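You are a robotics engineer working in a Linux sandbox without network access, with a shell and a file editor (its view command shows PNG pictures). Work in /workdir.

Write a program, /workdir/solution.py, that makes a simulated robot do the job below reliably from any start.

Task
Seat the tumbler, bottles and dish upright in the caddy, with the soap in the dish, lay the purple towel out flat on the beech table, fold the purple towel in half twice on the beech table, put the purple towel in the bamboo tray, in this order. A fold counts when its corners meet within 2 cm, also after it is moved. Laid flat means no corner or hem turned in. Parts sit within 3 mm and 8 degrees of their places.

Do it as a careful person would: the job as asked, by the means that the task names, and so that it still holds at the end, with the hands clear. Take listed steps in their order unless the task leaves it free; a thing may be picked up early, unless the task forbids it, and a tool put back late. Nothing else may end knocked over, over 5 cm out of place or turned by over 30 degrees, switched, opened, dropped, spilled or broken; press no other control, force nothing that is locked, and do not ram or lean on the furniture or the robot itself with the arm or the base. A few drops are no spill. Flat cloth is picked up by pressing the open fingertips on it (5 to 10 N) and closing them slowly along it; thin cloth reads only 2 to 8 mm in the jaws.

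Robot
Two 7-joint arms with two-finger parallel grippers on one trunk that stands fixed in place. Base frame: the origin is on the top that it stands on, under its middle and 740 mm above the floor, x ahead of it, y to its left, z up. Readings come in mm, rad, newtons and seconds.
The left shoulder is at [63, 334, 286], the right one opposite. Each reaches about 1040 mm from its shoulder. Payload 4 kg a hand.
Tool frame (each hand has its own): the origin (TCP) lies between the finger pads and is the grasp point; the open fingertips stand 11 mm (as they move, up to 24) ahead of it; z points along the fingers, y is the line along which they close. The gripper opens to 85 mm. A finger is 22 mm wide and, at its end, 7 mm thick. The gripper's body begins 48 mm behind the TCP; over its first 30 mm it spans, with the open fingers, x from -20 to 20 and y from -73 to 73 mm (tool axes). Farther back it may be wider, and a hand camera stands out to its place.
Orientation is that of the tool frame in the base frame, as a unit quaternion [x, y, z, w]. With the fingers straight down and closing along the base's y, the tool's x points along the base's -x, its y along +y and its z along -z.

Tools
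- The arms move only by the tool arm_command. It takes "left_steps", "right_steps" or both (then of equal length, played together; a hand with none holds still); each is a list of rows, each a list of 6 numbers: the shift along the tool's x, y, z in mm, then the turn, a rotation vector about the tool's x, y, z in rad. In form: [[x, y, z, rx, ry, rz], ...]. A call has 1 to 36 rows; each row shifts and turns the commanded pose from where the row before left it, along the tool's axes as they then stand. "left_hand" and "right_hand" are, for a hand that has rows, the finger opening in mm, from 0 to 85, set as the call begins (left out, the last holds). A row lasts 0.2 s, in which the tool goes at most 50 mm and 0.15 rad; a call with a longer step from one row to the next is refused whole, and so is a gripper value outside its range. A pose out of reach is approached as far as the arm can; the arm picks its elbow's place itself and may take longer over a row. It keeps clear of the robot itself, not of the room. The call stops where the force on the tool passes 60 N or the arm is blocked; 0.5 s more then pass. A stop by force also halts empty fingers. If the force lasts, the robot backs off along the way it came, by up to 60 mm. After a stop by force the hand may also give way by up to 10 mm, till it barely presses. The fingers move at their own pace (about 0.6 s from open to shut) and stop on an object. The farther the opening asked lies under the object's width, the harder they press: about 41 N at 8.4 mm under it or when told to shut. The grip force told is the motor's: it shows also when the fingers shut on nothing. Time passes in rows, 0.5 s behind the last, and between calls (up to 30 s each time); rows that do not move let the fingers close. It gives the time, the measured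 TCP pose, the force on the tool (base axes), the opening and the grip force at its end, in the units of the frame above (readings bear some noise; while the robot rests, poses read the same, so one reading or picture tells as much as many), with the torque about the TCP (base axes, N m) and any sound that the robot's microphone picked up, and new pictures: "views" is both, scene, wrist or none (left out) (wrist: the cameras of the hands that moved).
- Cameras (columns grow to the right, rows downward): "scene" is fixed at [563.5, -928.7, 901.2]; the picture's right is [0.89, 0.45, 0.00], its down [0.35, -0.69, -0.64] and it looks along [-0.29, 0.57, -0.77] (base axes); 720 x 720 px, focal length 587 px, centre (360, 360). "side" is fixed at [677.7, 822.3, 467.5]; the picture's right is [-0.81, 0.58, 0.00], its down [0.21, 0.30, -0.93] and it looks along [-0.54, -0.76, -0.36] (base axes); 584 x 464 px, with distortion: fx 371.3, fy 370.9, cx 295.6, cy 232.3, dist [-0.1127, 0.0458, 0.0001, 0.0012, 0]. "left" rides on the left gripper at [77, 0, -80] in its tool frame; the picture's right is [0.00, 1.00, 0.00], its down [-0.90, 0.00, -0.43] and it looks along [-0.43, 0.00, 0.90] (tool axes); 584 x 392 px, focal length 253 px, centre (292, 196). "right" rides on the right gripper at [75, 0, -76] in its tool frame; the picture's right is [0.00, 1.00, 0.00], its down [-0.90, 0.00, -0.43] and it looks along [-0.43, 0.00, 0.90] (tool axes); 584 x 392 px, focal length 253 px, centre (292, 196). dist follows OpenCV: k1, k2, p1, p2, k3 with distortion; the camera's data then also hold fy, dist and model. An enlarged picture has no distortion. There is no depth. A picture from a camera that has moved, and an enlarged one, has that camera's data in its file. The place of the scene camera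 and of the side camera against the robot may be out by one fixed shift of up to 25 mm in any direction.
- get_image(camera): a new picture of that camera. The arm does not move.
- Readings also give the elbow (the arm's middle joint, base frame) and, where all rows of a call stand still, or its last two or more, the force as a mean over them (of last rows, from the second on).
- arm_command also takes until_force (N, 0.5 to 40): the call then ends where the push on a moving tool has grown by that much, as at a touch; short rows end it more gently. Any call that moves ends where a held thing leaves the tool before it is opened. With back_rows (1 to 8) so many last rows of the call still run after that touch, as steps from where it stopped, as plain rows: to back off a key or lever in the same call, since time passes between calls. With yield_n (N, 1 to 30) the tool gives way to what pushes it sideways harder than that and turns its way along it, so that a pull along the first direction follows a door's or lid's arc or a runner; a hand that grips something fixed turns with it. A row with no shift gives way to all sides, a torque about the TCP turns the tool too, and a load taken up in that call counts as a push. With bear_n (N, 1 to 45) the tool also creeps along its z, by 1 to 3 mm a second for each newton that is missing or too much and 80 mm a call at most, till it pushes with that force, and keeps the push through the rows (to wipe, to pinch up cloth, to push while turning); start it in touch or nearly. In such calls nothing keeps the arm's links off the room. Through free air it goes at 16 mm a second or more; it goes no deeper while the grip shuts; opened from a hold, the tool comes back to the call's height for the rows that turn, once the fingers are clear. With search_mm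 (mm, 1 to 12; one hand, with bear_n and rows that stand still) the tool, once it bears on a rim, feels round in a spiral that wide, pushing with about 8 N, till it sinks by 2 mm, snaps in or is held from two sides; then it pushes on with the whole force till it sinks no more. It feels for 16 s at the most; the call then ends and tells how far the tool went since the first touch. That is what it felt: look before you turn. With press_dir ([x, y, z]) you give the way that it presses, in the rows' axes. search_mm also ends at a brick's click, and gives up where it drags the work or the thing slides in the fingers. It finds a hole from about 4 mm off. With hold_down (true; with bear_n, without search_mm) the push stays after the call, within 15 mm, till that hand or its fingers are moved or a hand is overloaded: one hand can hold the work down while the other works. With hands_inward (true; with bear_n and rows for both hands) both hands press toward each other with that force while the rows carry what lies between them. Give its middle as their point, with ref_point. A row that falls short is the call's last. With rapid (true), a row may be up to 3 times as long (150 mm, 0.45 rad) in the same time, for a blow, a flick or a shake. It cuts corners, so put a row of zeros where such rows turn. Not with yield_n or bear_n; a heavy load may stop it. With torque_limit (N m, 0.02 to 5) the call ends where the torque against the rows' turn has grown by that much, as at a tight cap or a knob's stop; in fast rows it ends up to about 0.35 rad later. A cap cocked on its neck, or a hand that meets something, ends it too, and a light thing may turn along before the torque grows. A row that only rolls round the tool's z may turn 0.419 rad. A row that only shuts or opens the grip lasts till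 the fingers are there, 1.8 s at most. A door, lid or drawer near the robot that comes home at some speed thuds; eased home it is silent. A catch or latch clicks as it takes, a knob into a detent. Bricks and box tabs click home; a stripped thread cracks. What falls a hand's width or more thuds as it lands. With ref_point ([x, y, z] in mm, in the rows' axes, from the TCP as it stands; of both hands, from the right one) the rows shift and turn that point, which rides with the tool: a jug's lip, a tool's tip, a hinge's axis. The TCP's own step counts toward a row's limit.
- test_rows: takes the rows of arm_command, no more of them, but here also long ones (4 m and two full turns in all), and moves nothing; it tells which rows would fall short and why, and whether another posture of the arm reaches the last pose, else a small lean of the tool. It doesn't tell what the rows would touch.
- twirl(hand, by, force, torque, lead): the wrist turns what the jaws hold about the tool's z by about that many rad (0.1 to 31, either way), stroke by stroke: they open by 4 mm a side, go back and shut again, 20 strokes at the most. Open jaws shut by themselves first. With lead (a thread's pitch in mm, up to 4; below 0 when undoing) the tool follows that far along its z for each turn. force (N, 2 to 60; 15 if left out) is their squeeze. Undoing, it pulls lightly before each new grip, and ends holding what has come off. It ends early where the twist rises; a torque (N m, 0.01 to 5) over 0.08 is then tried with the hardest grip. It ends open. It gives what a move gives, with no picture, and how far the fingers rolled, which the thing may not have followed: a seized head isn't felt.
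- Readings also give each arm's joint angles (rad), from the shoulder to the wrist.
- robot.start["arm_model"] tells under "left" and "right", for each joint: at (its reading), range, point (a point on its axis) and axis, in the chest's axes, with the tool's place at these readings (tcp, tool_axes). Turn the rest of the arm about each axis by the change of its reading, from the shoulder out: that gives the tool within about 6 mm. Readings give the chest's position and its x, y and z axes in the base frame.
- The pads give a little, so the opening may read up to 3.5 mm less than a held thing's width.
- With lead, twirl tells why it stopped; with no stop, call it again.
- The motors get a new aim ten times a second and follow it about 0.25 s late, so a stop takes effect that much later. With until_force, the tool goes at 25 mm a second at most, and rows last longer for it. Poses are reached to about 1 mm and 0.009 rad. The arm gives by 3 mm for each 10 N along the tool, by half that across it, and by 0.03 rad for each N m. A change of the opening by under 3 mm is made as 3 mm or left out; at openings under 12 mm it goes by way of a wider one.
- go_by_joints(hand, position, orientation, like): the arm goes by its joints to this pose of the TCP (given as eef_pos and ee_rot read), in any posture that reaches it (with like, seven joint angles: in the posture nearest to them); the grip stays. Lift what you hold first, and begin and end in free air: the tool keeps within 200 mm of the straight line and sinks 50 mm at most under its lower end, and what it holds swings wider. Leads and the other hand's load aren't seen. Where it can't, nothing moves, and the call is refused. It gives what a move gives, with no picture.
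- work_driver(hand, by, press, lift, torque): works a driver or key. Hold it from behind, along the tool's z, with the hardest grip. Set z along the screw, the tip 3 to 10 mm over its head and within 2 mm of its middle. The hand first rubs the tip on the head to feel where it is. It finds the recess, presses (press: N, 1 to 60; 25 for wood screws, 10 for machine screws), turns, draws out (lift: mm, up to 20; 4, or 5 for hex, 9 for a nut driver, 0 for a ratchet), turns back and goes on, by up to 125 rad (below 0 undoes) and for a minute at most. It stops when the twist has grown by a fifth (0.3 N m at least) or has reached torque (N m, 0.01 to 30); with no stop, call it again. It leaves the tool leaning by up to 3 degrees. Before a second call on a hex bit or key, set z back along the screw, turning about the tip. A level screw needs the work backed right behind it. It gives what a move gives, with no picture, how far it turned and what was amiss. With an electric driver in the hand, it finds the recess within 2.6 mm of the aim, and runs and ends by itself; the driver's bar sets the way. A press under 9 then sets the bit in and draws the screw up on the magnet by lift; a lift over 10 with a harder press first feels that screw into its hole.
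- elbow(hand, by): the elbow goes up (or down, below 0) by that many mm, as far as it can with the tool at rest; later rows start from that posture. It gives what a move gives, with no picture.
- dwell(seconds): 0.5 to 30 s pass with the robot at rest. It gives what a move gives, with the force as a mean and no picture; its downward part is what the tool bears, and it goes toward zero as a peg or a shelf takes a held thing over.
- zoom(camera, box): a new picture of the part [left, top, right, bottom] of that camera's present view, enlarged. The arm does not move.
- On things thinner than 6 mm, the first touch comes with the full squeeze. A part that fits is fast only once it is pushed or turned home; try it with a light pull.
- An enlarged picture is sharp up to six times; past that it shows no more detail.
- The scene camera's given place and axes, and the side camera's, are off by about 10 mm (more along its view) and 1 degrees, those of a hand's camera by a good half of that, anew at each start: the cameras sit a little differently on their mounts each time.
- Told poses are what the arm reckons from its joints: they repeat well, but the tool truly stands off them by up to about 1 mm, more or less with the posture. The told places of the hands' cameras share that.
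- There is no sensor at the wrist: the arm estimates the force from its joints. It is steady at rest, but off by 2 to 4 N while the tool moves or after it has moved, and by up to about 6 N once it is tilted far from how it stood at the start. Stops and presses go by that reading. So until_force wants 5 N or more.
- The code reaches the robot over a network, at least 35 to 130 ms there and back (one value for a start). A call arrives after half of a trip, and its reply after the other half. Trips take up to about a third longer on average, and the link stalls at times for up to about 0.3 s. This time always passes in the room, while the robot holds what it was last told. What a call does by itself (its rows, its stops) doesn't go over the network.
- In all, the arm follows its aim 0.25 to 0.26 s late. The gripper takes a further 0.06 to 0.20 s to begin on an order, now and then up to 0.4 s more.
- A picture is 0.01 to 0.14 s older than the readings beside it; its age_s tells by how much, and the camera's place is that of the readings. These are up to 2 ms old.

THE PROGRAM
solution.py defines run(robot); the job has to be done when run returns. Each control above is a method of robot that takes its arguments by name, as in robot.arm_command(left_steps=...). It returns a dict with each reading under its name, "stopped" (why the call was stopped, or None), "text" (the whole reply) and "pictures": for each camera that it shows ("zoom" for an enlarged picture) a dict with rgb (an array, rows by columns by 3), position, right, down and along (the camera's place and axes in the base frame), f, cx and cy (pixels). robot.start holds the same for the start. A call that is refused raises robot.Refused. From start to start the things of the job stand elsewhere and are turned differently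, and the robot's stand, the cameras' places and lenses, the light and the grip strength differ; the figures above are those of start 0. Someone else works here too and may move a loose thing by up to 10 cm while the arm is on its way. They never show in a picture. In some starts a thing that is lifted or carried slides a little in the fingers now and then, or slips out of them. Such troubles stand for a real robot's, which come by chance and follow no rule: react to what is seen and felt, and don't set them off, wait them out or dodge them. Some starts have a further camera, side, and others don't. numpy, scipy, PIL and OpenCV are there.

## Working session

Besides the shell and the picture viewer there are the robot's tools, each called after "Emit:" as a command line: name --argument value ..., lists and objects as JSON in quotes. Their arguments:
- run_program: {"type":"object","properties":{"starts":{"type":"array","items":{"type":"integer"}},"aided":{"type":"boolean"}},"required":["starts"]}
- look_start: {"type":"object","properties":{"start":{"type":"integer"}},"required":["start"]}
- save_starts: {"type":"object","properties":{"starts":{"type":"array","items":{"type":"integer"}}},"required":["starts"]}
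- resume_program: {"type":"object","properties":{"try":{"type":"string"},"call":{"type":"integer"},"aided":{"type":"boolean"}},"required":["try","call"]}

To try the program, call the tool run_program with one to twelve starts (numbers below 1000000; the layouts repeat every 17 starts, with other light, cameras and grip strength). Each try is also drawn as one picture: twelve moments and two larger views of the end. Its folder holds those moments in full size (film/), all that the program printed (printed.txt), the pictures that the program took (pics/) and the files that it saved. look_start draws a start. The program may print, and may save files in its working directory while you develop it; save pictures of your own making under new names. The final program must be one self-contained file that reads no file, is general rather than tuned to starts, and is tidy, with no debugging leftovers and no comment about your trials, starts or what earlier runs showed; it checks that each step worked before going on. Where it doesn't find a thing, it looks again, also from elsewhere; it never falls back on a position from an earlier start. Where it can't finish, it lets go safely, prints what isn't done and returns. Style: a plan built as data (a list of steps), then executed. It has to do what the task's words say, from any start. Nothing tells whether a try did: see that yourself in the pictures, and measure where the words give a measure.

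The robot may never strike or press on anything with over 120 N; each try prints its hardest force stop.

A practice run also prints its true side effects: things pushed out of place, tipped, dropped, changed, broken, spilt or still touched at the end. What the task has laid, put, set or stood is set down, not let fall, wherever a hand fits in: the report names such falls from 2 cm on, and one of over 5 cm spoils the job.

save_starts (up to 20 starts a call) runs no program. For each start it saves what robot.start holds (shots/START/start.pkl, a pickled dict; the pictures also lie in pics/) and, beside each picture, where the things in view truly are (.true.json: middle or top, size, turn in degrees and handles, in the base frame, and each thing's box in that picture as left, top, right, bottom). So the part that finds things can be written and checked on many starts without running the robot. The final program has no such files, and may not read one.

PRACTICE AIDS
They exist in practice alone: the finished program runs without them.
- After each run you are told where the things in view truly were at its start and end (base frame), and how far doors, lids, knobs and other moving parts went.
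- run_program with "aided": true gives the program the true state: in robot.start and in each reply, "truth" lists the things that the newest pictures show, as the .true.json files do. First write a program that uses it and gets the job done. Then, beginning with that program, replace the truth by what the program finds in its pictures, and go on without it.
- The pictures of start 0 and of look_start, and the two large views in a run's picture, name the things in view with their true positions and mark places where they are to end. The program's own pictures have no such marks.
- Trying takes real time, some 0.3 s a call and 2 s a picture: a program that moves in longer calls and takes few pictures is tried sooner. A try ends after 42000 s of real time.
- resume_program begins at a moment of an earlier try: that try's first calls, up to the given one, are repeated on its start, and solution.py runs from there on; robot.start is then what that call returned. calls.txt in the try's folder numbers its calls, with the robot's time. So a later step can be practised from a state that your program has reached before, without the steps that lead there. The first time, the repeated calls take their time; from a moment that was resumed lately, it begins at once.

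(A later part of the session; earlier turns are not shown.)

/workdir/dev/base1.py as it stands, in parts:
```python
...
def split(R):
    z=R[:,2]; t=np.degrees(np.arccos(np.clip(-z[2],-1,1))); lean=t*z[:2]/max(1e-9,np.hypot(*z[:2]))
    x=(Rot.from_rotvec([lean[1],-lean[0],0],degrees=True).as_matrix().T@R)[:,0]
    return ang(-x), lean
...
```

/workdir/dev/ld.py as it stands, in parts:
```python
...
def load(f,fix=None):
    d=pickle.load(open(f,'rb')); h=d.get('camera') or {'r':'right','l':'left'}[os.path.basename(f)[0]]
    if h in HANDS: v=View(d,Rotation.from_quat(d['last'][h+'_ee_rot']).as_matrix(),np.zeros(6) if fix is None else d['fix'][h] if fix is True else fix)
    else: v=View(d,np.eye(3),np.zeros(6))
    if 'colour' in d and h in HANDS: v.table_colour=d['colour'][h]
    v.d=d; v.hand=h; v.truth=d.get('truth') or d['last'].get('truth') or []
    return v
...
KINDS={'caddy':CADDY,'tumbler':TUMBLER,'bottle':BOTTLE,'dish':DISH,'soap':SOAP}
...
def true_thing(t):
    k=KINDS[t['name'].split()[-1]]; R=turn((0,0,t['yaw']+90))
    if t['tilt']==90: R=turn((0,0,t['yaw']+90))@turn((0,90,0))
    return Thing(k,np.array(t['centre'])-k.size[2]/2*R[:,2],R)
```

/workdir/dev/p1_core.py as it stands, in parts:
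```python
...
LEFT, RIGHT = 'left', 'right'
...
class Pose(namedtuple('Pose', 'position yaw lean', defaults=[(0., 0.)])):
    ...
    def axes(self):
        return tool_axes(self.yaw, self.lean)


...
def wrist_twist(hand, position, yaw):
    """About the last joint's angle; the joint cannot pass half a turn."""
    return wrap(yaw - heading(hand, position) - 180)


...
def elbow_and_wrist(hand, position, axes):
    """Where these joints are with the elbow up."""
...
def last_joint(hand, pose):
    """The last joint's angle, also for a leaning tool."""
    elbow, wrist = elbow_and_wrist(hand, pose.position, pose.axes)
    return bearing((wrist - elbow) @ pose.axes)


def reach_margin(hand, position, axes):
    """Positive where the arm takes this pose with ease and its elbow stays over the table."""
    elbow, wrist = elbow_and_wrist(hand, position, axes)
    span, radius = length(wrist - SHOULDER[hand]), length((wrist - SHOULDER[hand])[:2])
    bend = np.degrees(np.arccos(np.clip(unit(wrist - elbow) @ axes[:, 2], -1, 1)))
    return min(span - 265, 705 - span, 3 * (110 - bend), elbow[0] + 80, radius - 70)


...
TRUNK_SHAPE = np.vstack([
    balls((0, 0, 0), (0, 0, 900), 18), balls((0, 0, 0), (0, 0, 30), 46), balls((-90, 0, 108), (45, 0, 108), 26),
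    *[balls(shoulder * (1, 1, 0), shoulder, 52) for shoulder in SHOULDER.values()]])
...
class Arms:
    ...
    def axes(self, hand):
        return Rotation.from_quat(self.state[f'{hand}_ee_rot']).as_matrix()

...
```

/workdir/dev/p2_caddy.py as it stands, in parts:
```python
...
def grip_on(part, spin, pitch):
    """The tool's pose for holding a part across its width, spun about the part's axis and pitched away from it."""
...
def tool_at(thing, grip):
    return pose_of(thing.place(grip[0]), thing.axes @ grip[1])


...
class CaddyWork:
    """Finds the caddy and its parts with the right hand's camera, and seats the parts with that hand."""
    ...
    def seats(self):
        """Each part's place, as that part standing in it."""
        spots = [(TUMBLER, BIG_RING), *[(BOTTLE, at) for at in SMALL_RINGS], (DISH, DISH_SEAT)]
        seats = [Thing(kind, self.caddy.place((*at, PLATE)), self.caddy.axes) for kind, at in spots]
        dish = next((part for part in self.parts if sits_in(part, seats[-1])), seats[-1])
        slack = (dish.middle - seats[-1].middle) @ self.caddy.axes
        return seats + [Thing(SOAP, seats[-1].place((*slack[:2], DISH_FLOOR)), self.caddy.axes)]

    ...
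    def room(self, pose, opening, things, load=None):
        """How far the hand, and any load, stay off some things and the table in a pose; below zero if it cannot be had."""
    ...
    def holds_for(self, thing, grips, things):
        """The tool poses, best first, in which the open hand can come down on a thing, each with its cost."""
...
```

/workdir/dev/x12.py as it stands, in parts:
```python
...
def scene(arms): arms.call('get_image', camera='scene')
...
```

```bash
cd /workdir; cat > /tmp/t2.py <<'E'
exec(open('/workdir/dev/ld.py').read())
import time,json
class A: obstacles=TRUNK_SHAPE
for k in (3,10,11,12,15):
    T=[t for t in json.load(open(glob.glob(f'shots/{k}/pics/*scene.true.json')[0]))['things'] if t['name'].split()[-1] in KINDS]
    th=[true_thing(t) for t in T]; w=CaddyWork(A()); w.caddy=th[0]; w.parts=th[1:]
    for p in w.parts:
        if p.tilt<50: continue
        print(k,p.middle,p.axes[:,2])
        for pitch in (45,54,63,72,81,90):
            s=''
            for sg in (1,-1):
                for spin in (0,180):
                    t=tool_at(p,grip_on(p,spin,sg*pitch))
                    if t.axes[2,2]>0: continue
                    el,wr=elbow_and_wrist(RIGHT,t.position,t.axes)
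                    s+=f" | rm {reach_margin(RIGHT,t.position,t.axes):4.0f} j7 {last_joint(RIGHT,t):4.0f} tw {wrist_twist(RIGHT,t.position,t.yaw):4.0f} room {w.room(t,46,[w.caddy]):4.0f} pl {[len(w.holds_for(q,[grip_on(p,x,sg*pitch) for x in range(0,360,15)],[])) for q in w.seats()[1:4]]}"
            if pitch in(45,54,72,90): print('  ',pitch,s)
E
python /tmp/t2.py
```

```text
3 [ 244. -629.   15.] [-0.1 -1.   0. ]
   45  | rm   84 j7  -14 tw  -34 room    5 pl [0, 0, 0] | rm   84 j7  166 tw  146 room   -1 pl [16, 16, 15]
   54  | rm  118 j7  -14 tw  -35 room   25 pl [0, 0, 0] | rm  118 j7  166 tw  145 room   -1 pl [16, 16, 15]
   72  | rm  181 j7  -19 tw  -35 room   59 pl [0, 0, 0] | rm  181 j7  161 tw  145 room   -1 pl [0, 0, 0]
   90  | rm   95 j7  -36 tw  -36 room   -1 pl [0, 0, 0] | rm   97 j7  -36 tw  -36 room   64 pl [0, 0, 0] | rm   97 j7  144 tw  144 room   64 pl [0, 0, 0] | rm   95 j7  144 tw  144 room   -1 pl [0, 0, 0]
10 [ 214. -635.   15.] [0.1 1.  0. ]
   45  | rm  -83 j7  -38 tw  148 room   -1 pl [0, 0, 0] | rm  -83 j7  142 tw  -32 room   -1 pl [15, 15, 16]
   54  | rm  -71 j7  -25 tw  148 room   -1 pl [0, 0, 0] | rm  -71 j7  155 tw  -32 room   -1 pl [15, 16, 17]
   72  | rm  -10 j7    9 tw  149 room   -1 pl [0, 0, 0] | rm  -10 j7 -171 tw  -31 room   -1 pl [0, 0, 0]
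   90  | rm   69 j7  149 tw  149 room   -1 pl [0, 0, 0] | rm   72 j7  149 tw  149 room   -1 pl [0, 0, 0] | rm   72 j7  -31 tw  -31 room   -1 pl [0, 0, 0] | rm   69 j7  -31 tw  -31 room   -1 pl [0, 0, 0]
11 [ 155. -495.   15.] [-1.  0.  0.]
   45  | rm  -87 j7   31 tw -114 room   -1 pl [0, 0, 0] | rm  -87 j7 -149 tw   66 room   -1 pl [16, 16, 17]
   54  | rm  -71 j7   38 tw -115 room   -1 pl [0, 0, 0] | rm  -71 j7 -142 tw   65 room   -1 pl [16, 16, 17]
   72  | rm  -97 j7   44 tw -117 room   -1 pl [0, 0, 0] | rm  -97 j7 -136 tw   63 room   -1 pl [0, 0, 0]
   90  | rm  -78 j7   62 tw -118 room   -1 pl [0, 0, 0] | rm  -73 j7   62 tw -118 room   -1 pl [0, 0, 0] | rm  -73 j7 -118 tw   62 room   -1 pl [0, 0, 0] | rm  -78 j7 -118 tw   62 room   -1 pl [0, 0, 0]
11 [ 302. -631.   15.] [-0.1  1.   0. ]
   45  | rm  -33 j7  -22 tw  144 room   -1 pl [0, 0, 0] | rm  -33 j7  158 tw  -36 room   -1 pl [16, 16, 17]
   54  | rm  -19 j7  -11 tw  144 room   -1 pl [0, 0, 0] | rm  -19 j7  169 tw  -36 room   -1 pl [16, 16, 17]
   72  | rm   38 j7   39 tw  145 room   -1 pl [0, 0, 0] | rm   38 j7 -141 tw  -35 room   -1 pl [0, 0, 0]
   90  | rm  114 j7  145 tw  145 room   42 pl [0, 0, 0] | rm  116 j7  145 tw  145 room   64 pl [0, 0, 0] | rm  116 j7  -35 tw  -35 room   64 pl [0, 0, 0] | rm  114 j7  -35 tw  -35 room   42 pl [0, 0, 0]
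12 [ 161. -485.   15.] [-1. -0.  0.]
   45  | rm  -81 j7   31 tw -114 room   -1 pl [3, 0, 0] | rm  -81 j7 -149 tw   66 room   -1 pl [17, 16, 16]
   54  | rm  -74 j7   40 tw -115 room   -1 pl [0, 0, 0] | rm  -74 j7 -140 tw   65 room   -1 pl [18, 17, 16]
   72  | rm -102 j7   47 tw -117 room   -1 pl [0, 0, 0] | rm -102 j7 -133 tw   63 room   -1 pl [0, 0, 0]
   90  | rm  -83 j7   62 tw -118 room   -1 pl [0, 0, 0] | rm  -78 j7   62 tw -118 room   -1 pl [0, 0, 0] | rm  -78 j7 -118 tw   62 room   -1 pl [0, 0, 0] | rm  -83 j7 -118 tw   62 room   -1 pl [0, 0, 0]
15 [ 152. -488.   15.] [ 1. -0.  0.]
   45  | rm  110 j7    5 tw   52 room    5 pl [6, 0, 0] | rm  110 j7 -175 tw -128 room   -1 pl [18, 16, 17]
   54  | rm   72 j7    6 tw   53 room   23 pl [0, 0, 0] | rm   72 j7 -174 tw -127 room   -1 pl [18, 17, 17]
   72  | rm   -3 j7    8 tw   54 room   37 pl [0, 0, 0] | rm   -3 j7 -172 tw -126 room   -1 pl [0, 0, 0]
   90  | rm  -75 j7 -125 tw   55 room   -1 pl [0, 0, 0] | rm  -70 j7 -125 tw   55 room   -1 pl [0, 0, 0] | rm  -70 j7   55 tw -125 room   -1 pl [0, 0, 0] | rm  -75 j7   55 tw -125 room   -1 pl [0, 0, 0]
```

```bash
cd /workdir && wc -l dev/*.py && cat dev/p1_core.py
```

```text
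    62 dev/base0.py
   113 dev/base1.py
    20 dev/crop.py
    34 dev/dbg.py
    59 dev/fake.py
     9 dev/last_surveys.py
    32 dev/ld.py
    14 dev/mont.py
   265 dev/old_p1.py
   351 dev/old_p3.py
   443 dev/p1_core.py
   353 dev/p2_caddy.py
   212 dev/p2a_see.py
   475 dev/p3_towel.py
    15 dev/plan.py
    74 dev/x10.py
    70 dev/x11.py
    74 dev/x12.py
    31 dev/x13.py
    86 dev/x8.py
    86 dev/x9.py
  2878 total
"""Fills the bathroom caddy, then spreads the towel, folds it twice and puts it in the tray.

Lengths are in mm and angles in degrees, in the robot's base frame.
"""
from collections import namedtuple
from itertools import combinations, product

import cv2
import numpy as np
from scipy import ndimage
from scipy.optimize import least_squares
from scipy.spatial.transform import Rotation

LEFT, RIGHT = 'left', 'right'
HANDS = (LEFT, RIGHT)
OTHER = {LEFT: RIGHT, RIGHT: LEFT}
SIDE = {LEFT: 1, RIGHT: -1}
SHOULDER = {LEFT: np.array([60., 330., 286.]), RIGHT: np.array([60., -330., 286.])}
UPPER_ARM, FOREARM, WRIST_TO_TCP = 420.8, 314.3, 309.5
WIDE_OPEN = 85
TABLE_FRONT = 570.
TOOL_DOWN = np.diag([-1., 1., -1.])
UP = np.array([0., 0., 1.])
CUBE = np.array(list(product((-1., 1.), repeat=3)))


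class Trouble(Exception):
    """A step did not work as it should."""


# ---------------------------------------------------------------- geometry

def wrap(angle):
    return (angle + 180) % 360 - 180


def direction(angle):
    return np.array([np.cos(np.radians(angle)), np.sin(np.radians(angle))])


def bearing(vector):
    return np.degrees(np.arctan2(vector[1], vector[0]))


def length(vector):
    return np.linalg.norm(vector, axis=-1)


def unit(vector):
    return vector / np.maximum(length(vector), 1e-9)[..., None]


def across(vector):
    """The plane vector turned a quarter turn to the left."""
    return np.stack([-vector[..., 1], vector[..., 0]], axis=-1)


def cross(a, b):
    return a[..., 0] * b[..., 1] - a[..., 1] * b[..., 0]


def turn(vector):
    return Rotation.from_rotvec(vector, degrees=True).as_matrix()


def tool_axes(yaw, lean=(0., 0.)):
    return turn([lean[1], -lean[0], 0]) @ turn([0, 0, yaw]) @ TOOL_DOWN


class Pose(namedtuple('Pose', 'position yaw lean', defaults=[(0., 0.)])):
    """A tool pose. The hand camera looks the way of `yaw`; the fingers point down,
    tipped toward the plane vector `lean` by that vector's length in degrees."""

    @property
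    def axes(self):
        return tool_axes(self.yaw, self.lean)


def pose_of(position, axes):
    lean = np.degrees(np.arccos(np.clip(-axes[2, 2], -1, 1))) * unit(axes[:2, 2])
    upright = turn([lean[1], -lean[0], 0]).T @ axes
    return Pose(np.array(position, float), bearing(-upright[:, 0]), lean)


def finger_reach(opening):
    """How far the fingertips stand ahead of the TCP."""
    return np.sqrt(3266 - (opening / 2 - 5.5) ** 2) - 32.9


def heading(hand, position):
    return bearing(np.asarray(position[:2]) - SHOULDER[hand][:2])


def wrist_twist(hand, position, yaw):
    """About the last joint's angle; the joint cannot pass half a turn."""
    return wrap(yaw - heading(hand, position) - 180)


def between(hand, first, last, count):
    """Evenly spaced poses from one to another, with the wrist turning the way that it can."""
    ends = [[*p.position, heading(hand, p.position) + 180 + wrist_twist(hand, p.position, p.yaw), *p.lean] for p in (first, last)]
    return [Pose(q[:3], q[3], q[4:]) for q in np.linspace(*ends, count)]


def easier_yaw(hand, position, yaw):
    """Of the two yaws with the same closing line, the one that twists the wrist less."""
    return min((yaw, yaw + 180), key=lambda y: abs(wrist_twist(hand, position, y)))


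def elbow_and_wrist(hand, position, axes):
    """Where these joints are with the elbow up."""
    wrist = position - WRIST_TO_TCP * axes[:, 2] - SHOULDER[hand]
    span = np.clip(length(wrist), 110, 734)
    slope = (np.arctan2(length(wrist[:2]), wrist[2])
             - np.arccos((UPPER_ARM ** 2 + span ** 2 - FOREARM ** 2) / (2 * UPPER_ARM * span)))
    return SHOULDER[hand] + UPPER_ARM * np.r_[np.sin(slope) * unit(wrist[:2]), np.cos(slope)], SHOULDER[hand] + wrist


def last_joint(hand, pose):
    """The last joint's angle, also for a leaning tool."""
    elbow, wrist = elbow_and_wrist(hand, pose.position, pose.axes)
    return bearing((wrist - elbow) @ pose.axes)


def reach_margin(hand, position, axes):
    """Positive where the arm takes this pose with ease and its elbow stays over the table."""
    elbow, wrist = elbow_and_wrist(hand, position, axes)
    span, radius = length(wrist - SHOULDER[hand]), length((wrist - SHOULDER[hand])[:2])
    bend = np.degrees(np.arccos(np.clip(unit(wrist - elbow) @ axes[:, 2], -1, 1)))
    return min(span - 265, 705 - span, 3 * (110 - bend), elbow[0] + 80, radius - 70)


def balls(start, end, radius):
    """A rod as a row of balls (x, y, z, radius)."""
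    count = int(length(np.subtract(end, start)) / radius) + 2
    return np.column_stack([np.linspace(start, end, count), np.full(count, float(radius))])


def gap(these, those):
    return np.min(length(these[:, None, :3] - those[:, :3]) - these[:, None, 3] - those[:, 3])


HAND_BODY = np.vstack([
    balls((0, 0, -310), (0, 0, -115), 46),      # wrist
    balls((0, -50, -70), (0, 50, -70), 22),     # knuckles
    balls((-45, 0, -85), (-45, 0, -115), 20),   # cable box
    balls((45, 0, -110), (80, 0, -88), 19),     # camera
    balls((62, -32, -152), (62, 32, -152), 24)])
HAND_SHAPE = np.vstack([HAND_BODY, balls((0, 0, -50), (0, 0, 10), 16)])
TRUNK_SHAPE = np.vstack([
    balls((0, 0, 0), (0, 0, 900), 18), balls((0, 0, 0), (0, 0, 30), 46), balls((-90, 0, 108), (45, 0, 108), 26),
    *[balls(shoulder * (1, 1, 0), shoulder, 52) for shoulder in SHOULDER.values()]])


def hand_shape(position, axes):
    return np.column_stack([position + HAND_SHAPE[:, :3] @ axes.T, HAND_SHAPE[:, 3]])


def arm_shape(hand, position, axes):
    elbow, wrist = elbow_and_wrist(hand, position, axes)
    return np.vstack([balls(SHOULDER[hand], elbow, 50), balls(elbow, wrist, 46), hand_shape(position, axes)])


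def arms_gap(poses):
    return gap(*(arm_shape(hand, poses[hand].position, poses[hand].axes) for hand in HANDS))


# ---------------------------------------------------------------- the arms

class Arms:
    """Motion and readings."""

    def __init__(self, robot):
        self.robot = robot
        self.state = dict(robot.start)
        self.lenses = {hand: self._lens(hand) for hand in HANDS}
        self.table_colour = {hand: np.zeros(3) for hand in HANDS}
        self.obstacles = TRUNK_SHAPE

    def call(self, name, **arguments):
        try:
            reply = getattr(self.robot, name)(**arguments)
        except self.robot.Refused as refusal:
            raise Trouble(f'{name} was refused: {refusal}') from refusal
        self.state.update(reply)
        return reply

    def position(self, hand):
        return np.array(self.state[f'{hand}_eef_pos'], float)

    def axes(self, hand):
        return Rotation.from_quat(self.state[f'{hand}_ee_rot']).as_matrix()

    def pose(self, hand):
        return pose_of(self.position(hand), self.axes(hand))

    def poses(self):
        return {hand: self.pose(hand) for hand in HANDS}

    def opening(self, hand):
        return self.state[f'{hand}_opening']

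    def force(self, hand):
        return np.array(self.state[f'{hand}_contact_force'], float)

    def reachable(self, hand, point, yaw, along=None, lean=(0., 0.), ahead=0.):
        """The pose with the point so far ahead of the TCP, and the least further lean (along a line) that it needs."""
        lines = [direction(heading(hand, point)), direction(0)] if along is None else [along]
        for tip, line in product(sorted(range(-45, 76, 3), key=abs), lines):
            axes = tool_axes(yaw, lean + tip * line)
            position = np.asarray(point, float) - ahead * axes[:, 2]
            if reach_margin(hand, position, axes) > 0 and gap(hand_shape(position, axes), self.obstacles) > 10:
                return Pose(position, yaw, lean + tip * line)
        raise Trouble(f'the {hand} hand cannot reach {np.round(point)}')

    def shifted(self, hand, shift):
        pose = self.pose(hand)
        return self.reachable(hand, pose.position + shift, pose.yaw, lean=pose.lean)

    def at_height(self, hand, height):
        pose = self.pose(hand)
        return self.reachable(hand, (*pose.position[:2], height), pose.yaw)

    def in_the_open(self, hand, height):
        """The pose at this height over the hand, brought out from between the arms' bases and off the other hand."""
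        x, _, z = self.position(hand)
        return self.shifted(hand, (max(250 - x, 0), 60 * SIDE[hand] * (arms_gap(self.poses()) < 80), height - z))

    def _waypoints(self, hand, poses):
        """The present pose and the given ones as vectors, each yaw wound into the wrist's range."""
        here = self.pose(hand)
        joint = -SIDE[hand] * np.degrees(self.state[f'{hand}_joint angles'][6])
        twists = [joint + wrap(wrist_twist(hand, here.position, here.yaw) - joint)]
        for previous, pose in zip([here] + poses, poses):
            twist = wrist_twist(hand, pose.position, pose.yaw)
            if abs(wrap(pose.yaw - previous.yaw)) < 1:
                twist = twists[-1] + wrap(twist - twists[-1])
            twists.append(twist)
        return np.array([[*pose.position, heading(hand, pose.position) + 180 + twist, *pose.lean]
                         for pose, twist in zip([here] + poses, twists)])

    def _check_way(self, tracks):
        """Refuses a move that would bring a hand against an obstacle, or the arms against each other."""
        gaps = []
        for moment in zip(*tracks.values()):
            poses = self.poses() | dict(zip(tracks, moment))
            gaps.append([arms_gap(poses)] + [gap(hand_shape(p.position, p.axes), self.obstacles) for p in moment])
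        if np.any(np.min(gaps, axis=0) < np.minimum(gaps[0], 0) - 2):
            raise Trouble('the way is not clear')

    def raise_elbow(self, hand):
        """Brings an elbow that has wandered back to where the clearance checks take it to be."""
        elbow, _ = elbow_and_wrist(hand, self.position(hand), self.axes(hand))
        if length(elbow - self.state[f'{hand}_elbow']) > 90:
            self.call('elbow', hand=hand, by=float(elbow[2] - self.state[f'{hand}_elbow'][2] + 10))

    def move(self, paths, step=45., swing=8., openings=None, rest=0, **options):
        """Takes each hand through its poses. Returns whether a touch that was asked for ended the move."""
        paths = {hand: path if isinstance(path, list) else [path] for hand, path in paths.items()}
        points = {hand: self._waypoints(hand, path) for hand, path in paths.items()}
        legs = np.array([np.diff(p, axis=0) for p in points.values()])
        counts = np.ceil(np.maximum(length(legs[..., :3]) / step, 1.03 * length(legs[..., 3:]) / swing).max(axis=0))
        times = np.concatenate([[0]] + [i + np.arange(1, n + 1) / n for i, n in enumerate(np.maximum(counts, 1))])
        tracks, rows = {}, {}
        for hand, p in points.items():
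            line = np.array([np.interp(times, np.arange(len(p)), column) for column in p.T]).T
            track = tracks[hand] = [Pose(q[:3], q[3], q[4:]) for q in line]
            rows[hand] = [[*(a.axes.T @ (b.position - a.position)), *Rotation.from_matrix(a.axes.T @ b.axes).as_rotvec()]
                          for a, b in zip(track, track[1:])] + [[0.] * 6] * rest
        self._check_way(tracks)
        options.update({f'{hand}_hand': float(np.clip(width, 0, WIDE_OPEN)) for hand, width in (openings or {}).items()})
        for first in range(0, len(times) - 1 + rest, 36):
            part = {f'{hand}_steps': np.array(r[first:first + 36]).tolist() for hand, r in rows.items()}
            stopped = self.call('arm_command', **part, **options)['stopped']
            if stopped and 'until_force' in options and 'left the tool' not in stopped:
                return True
            if stopped:
                raise Trouble(stopped)
        for hand, p in points.items():
            if length(self.position(hand) - p[-1, :3]) > 20:
                raise Trouble(f'the {hand} hand fell short of {np.round(p[-1, :3])}')
            if p[-1, 2] > 200:
                self.raise_elbow(hand)
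        return False

    def unfold(self, hand):
        """Turns a wrist that is bent the other way round into its usual posture."""
        joints = self.state[f'{hand}_joint angles']
        if joints[5] < 0 or abs(joints[4]) > 2:
            here = self.position(hand)
            facing = heading(hand, here)
            self.call('go_by_joints', hand=hand, position=[*here[:2], max(here[2], 320.)],
                      orientation=Rotation.from_matrix(tool_axes(facing + 180)).as_quat().tolist(),
                      like=[-SIDE[hand] * np.radians(facing), 0.5, 0., 1.1, 0., 1.5, 0.])

    def grip(self, openings, rows=1, **options):
        for hand, width in openings.items():
            options.update({f'{hand}_hand': float(np.clip(width, 0, WIDE_OPEN)), f'{hand}_steps': [[0.] * 6] * rows})
        return self.call('arm_command', **options)

    def view(self, hand, points=None):
        """A picture from a hand's camera, enlarged to the given points if there are any."""
        if points is None:
            picture = self.call('get_image', camera=hand)['pictures'][hand]
        else:
            lens = self.lenses[hand]
            pixels = np.clip(lens.pixel((points - self.position(hand)) @ self.axes(hand)), 0, lens.size)
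            half = lens.size / 2 * np.clip(np.max((np.ptp(pixels, axis=0) + 16) / lens.size), 0.2, 1)
            middle = np.clip((pixels.min(axis=0) + pixels.max(axis=0)) / 2, half, lens.size - half)
            box = np.round(np.r_[middle - half, middle + half]).astype(int).tolist()
            picture = self.call('zoom', camera=hand, box=box)['pictures']['zoom']
        return View(picture, self.axes(hand), self.lenses[hand].fix, self.table_colour[hand])

    def _lens(self, hand):
        """The first view of a hand's camera, put into the tool's frame."""
        picture, axes = dict(self.state['pictures'][hand]), self.axes(hand)
        picture['position'] = picture['position'] - self.position(hand)
        picture.update({key: np.dot(picture[key], axes) for key in ('position', 'right', 'down', 'along')})
        return View(picture, np.eye(3), np.zeros(6))

    def calibrate(self, centres):
        """Turns each hand about its camera, finds how the camera sits on its mount, and returns the views."""
        views = {hand: [] for hand in centres}
        for spin, tip in ((-85, 0), (0, 20), (0, -20), (85, 0)):
            poses = {}
            for hand, centre in centres.items():
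                yaw = heading(hand, centre) + 180 + SIDE[hand] * spin
                lean = tip * across(direction(yaw)) - 8 * direction(yaw)
                poses[hand] = Pose(centre - tool_axes(yaw, lean) @ self.lenses[hand].origin, yaw, lean)
            self.move(poses, openings={hand: WIDE_OPEN for hand in centres}, rest=1)
            for hand in centres:
                views[hand].append(self.view(hand))
        for hand, centre in centres.items():
            self.lenses[hand].refit(align(views[hand], centre[:2]))
            self.table_colour[hand] += table_colour(views[hand], centre[:2])
        return views


# ---------------------------------------------------------------- pictures

class View:
    """A picture with its camera; `fix` is the camera's shift and turn on its mount."""

    def __init__(self, picture, mount, fix, table=(0., 0., 0.)):
        self.table_colour, self._tinted = table, {}
        self.rgb = np.asarray(picture['rgb'])
        self.focal = float(picture['f'])
        self.centre = np.array([picture['cx'], picture['cy']], float) - 0.5
        self.size = np.array(self.rgb.shape[1::-1])
        self.mount = mount
        self.hidden = np.zeros(self.rgb.shape[:2], np.uint8)
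        self.told_origin = np.array(picture['position'], float)
        told = np.array([picture['right'], picture['down'], picture['along']], float).T
        self.told_axes = Rotation.from_matrix(told).as_matrix()
        self.refit(fix)

    def refit(self, fix):
        self.fix = fix
        self.origin = self.told_origin + self.mount @ fix[:3]
        self.axes = turn(self.mount @ fix[3:]) @ self.told_axes

    def pixel(self, points):
        local = (np.asarray(points) - self.origin) @ self.axes
        return self.centre + self.focal * local[..., :2] / np.maximum(local[..., 2:], 1.)

    def ray(self, pixels):
        flat = (np.asarray(pixels, float) - self.centre) / self.focal
        return unit(flat @ self.axes[:, :2].T + self.axes[:, 2])

    def on_plane(self, pixels, height):
        ray = self.ray(pixels)
        return self.origin + ray * ((height - self.origin[2]) / np.minimum(ray[..., 2], -0.05))[..., None]

    def logs(self, blur=0.8):
        """The logarithms of red, green and blue."""
        return np.moveaxis(np.log(cv2.GaussianBlur(self.rgb.astype(np.float32), (0, 0), blur) + 8), 2, 0)

    def tinted(self, tint):
        """The weighted sum of the colours' logarithms, less that of the table."""
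        if tuple(tint) not in self._tinted:
            self._tinted[tuple(tint)] = np.float32(np.tensordot(tint, self.logs(), 1) - np.dot(tint, self.table_colour))
        return self._tinted[tuple(tint)]

    def hide(self, shapes):
        """Marks as hidden what lies behind some convex shapes, each given by its points."""
        for points in shapes:
            cv2.fillConvexPoly(self.hidden, cv2.convexHull(np.int32(np.clip(self.pixel(points), -9999, 9999))), 1)

    def clear(self, pixels, margin=3):
        """Which pixels lie in the picture and are not hidden, as by the camera's own open fingers."""
        column, row = np.moveaxis(np.clip(pixels, 0, self.size - 1).astype(int), -1, 0)
        inside = np.all((pixels >= margin) & (pixels < self.size - margin), axis=-1) & (self.hidden[row, column] == 0)
        in_tool = self.ray(pixels) @ self.mount
        ahead, aside = -in_tool[..., 0] / in_tool[..., 2], np.abs(in_tool[..., 1] / in_tool[..., 2])
        return inside & (ahead < np.where(aside < 0.36, 1.25, 0.66))


def sample(image, pixels):
    pixels = np.asarray(pixels)
    return ndimage.map_coordinates(image, [pixels[..., 1], pixels[..., 0]], order=1, mode='nearest')


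def lifted(points, height):
    """Plane points as points in space at the given height."""
    points = np.asarray(points, float)
    return np.concatenate([points, np.full(points.shape[:-1] + (1,), float(height))], axis=-1)



def table_colour(views, middle):
    """The logarithms of red, green and blue on the table, which is most of what is bright round a spot."""
    spots = lifted(middle + np.stack(np.meshgrid(*[np.arange(-210, 211, 10)] * 2), axis=-1), 0)
    logs = np.hstack([[sample(log, pixels[view.clear(pixels)]) for log in view.logs()]
                      for view, pixels in ((view, view.pixel(spots)) for view in views)])
    return np.median(logs[:, logs[0] > np.median(logs[0])], axis=1)


def align(views, middle):
    """The camera's shift and turn on its mount that make views from one spot agree; the views take it on."""
    xs, ys = np.arange(middle[0] - 260, TABLE_FRONT + 20, 1.5), middle[1] + np.arange(-260, 260, 1.5)
    grid = lifted(np.stack(np.meshgrid(xs, ys), axis=-1), 8)
    greys = [view.logs(0.6).mean(axis=0) for view in views]
    clear = [ndimage.binary_erosion(view.clear(view.pixel(grid)), iterations=12)[::3, ::3] for view in views]
    usual = np.array([5, 5, 5, 0.5, 0.5, 0.5])

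    def mismatch(fix, blur):
        plans = []
        for view, grey in zip(views, greys):
            view.refit(fix * usual)
            plan = cv2.remap(grey, view.pixel(grid).astype(np.float32), None, cv2.INTER_CUBIC, None, cv2.BORDER_REPLICATE)
            plans.append((cv2.GaussianBlur(plan, (0, 0), blur) - cv2.GaussianBlur(plan, (0, 0), 2.5 * blur))[::3, ::3])
        return np.concatenate([40 * (plans[i] - plans[j])[clear[i] & clear[j]]
                               for i, j in combinations(range(len(views)), 2)] + [fix])

    fix = np.zeros(6)
    for blur in (6, 6, 6, 3, 3, 3, 1.5, 1.5, 1.2, 1.2):
        errors = mismatch(fix, blur)
        slopes = np.column_stack([(mismatch(fix + step, blur) - errors) / 0.1 for step in 0.1 * np.eye(6)])
        weights = 1 / np.sqrt(1 + errors ** 2)
        fix -= np.linalg.lstsq(slopes * weights[:, None], errors * weights, rcond=None)[0]
    for view in views:
        view.refit(fix * usual)
    return fix * usual
```

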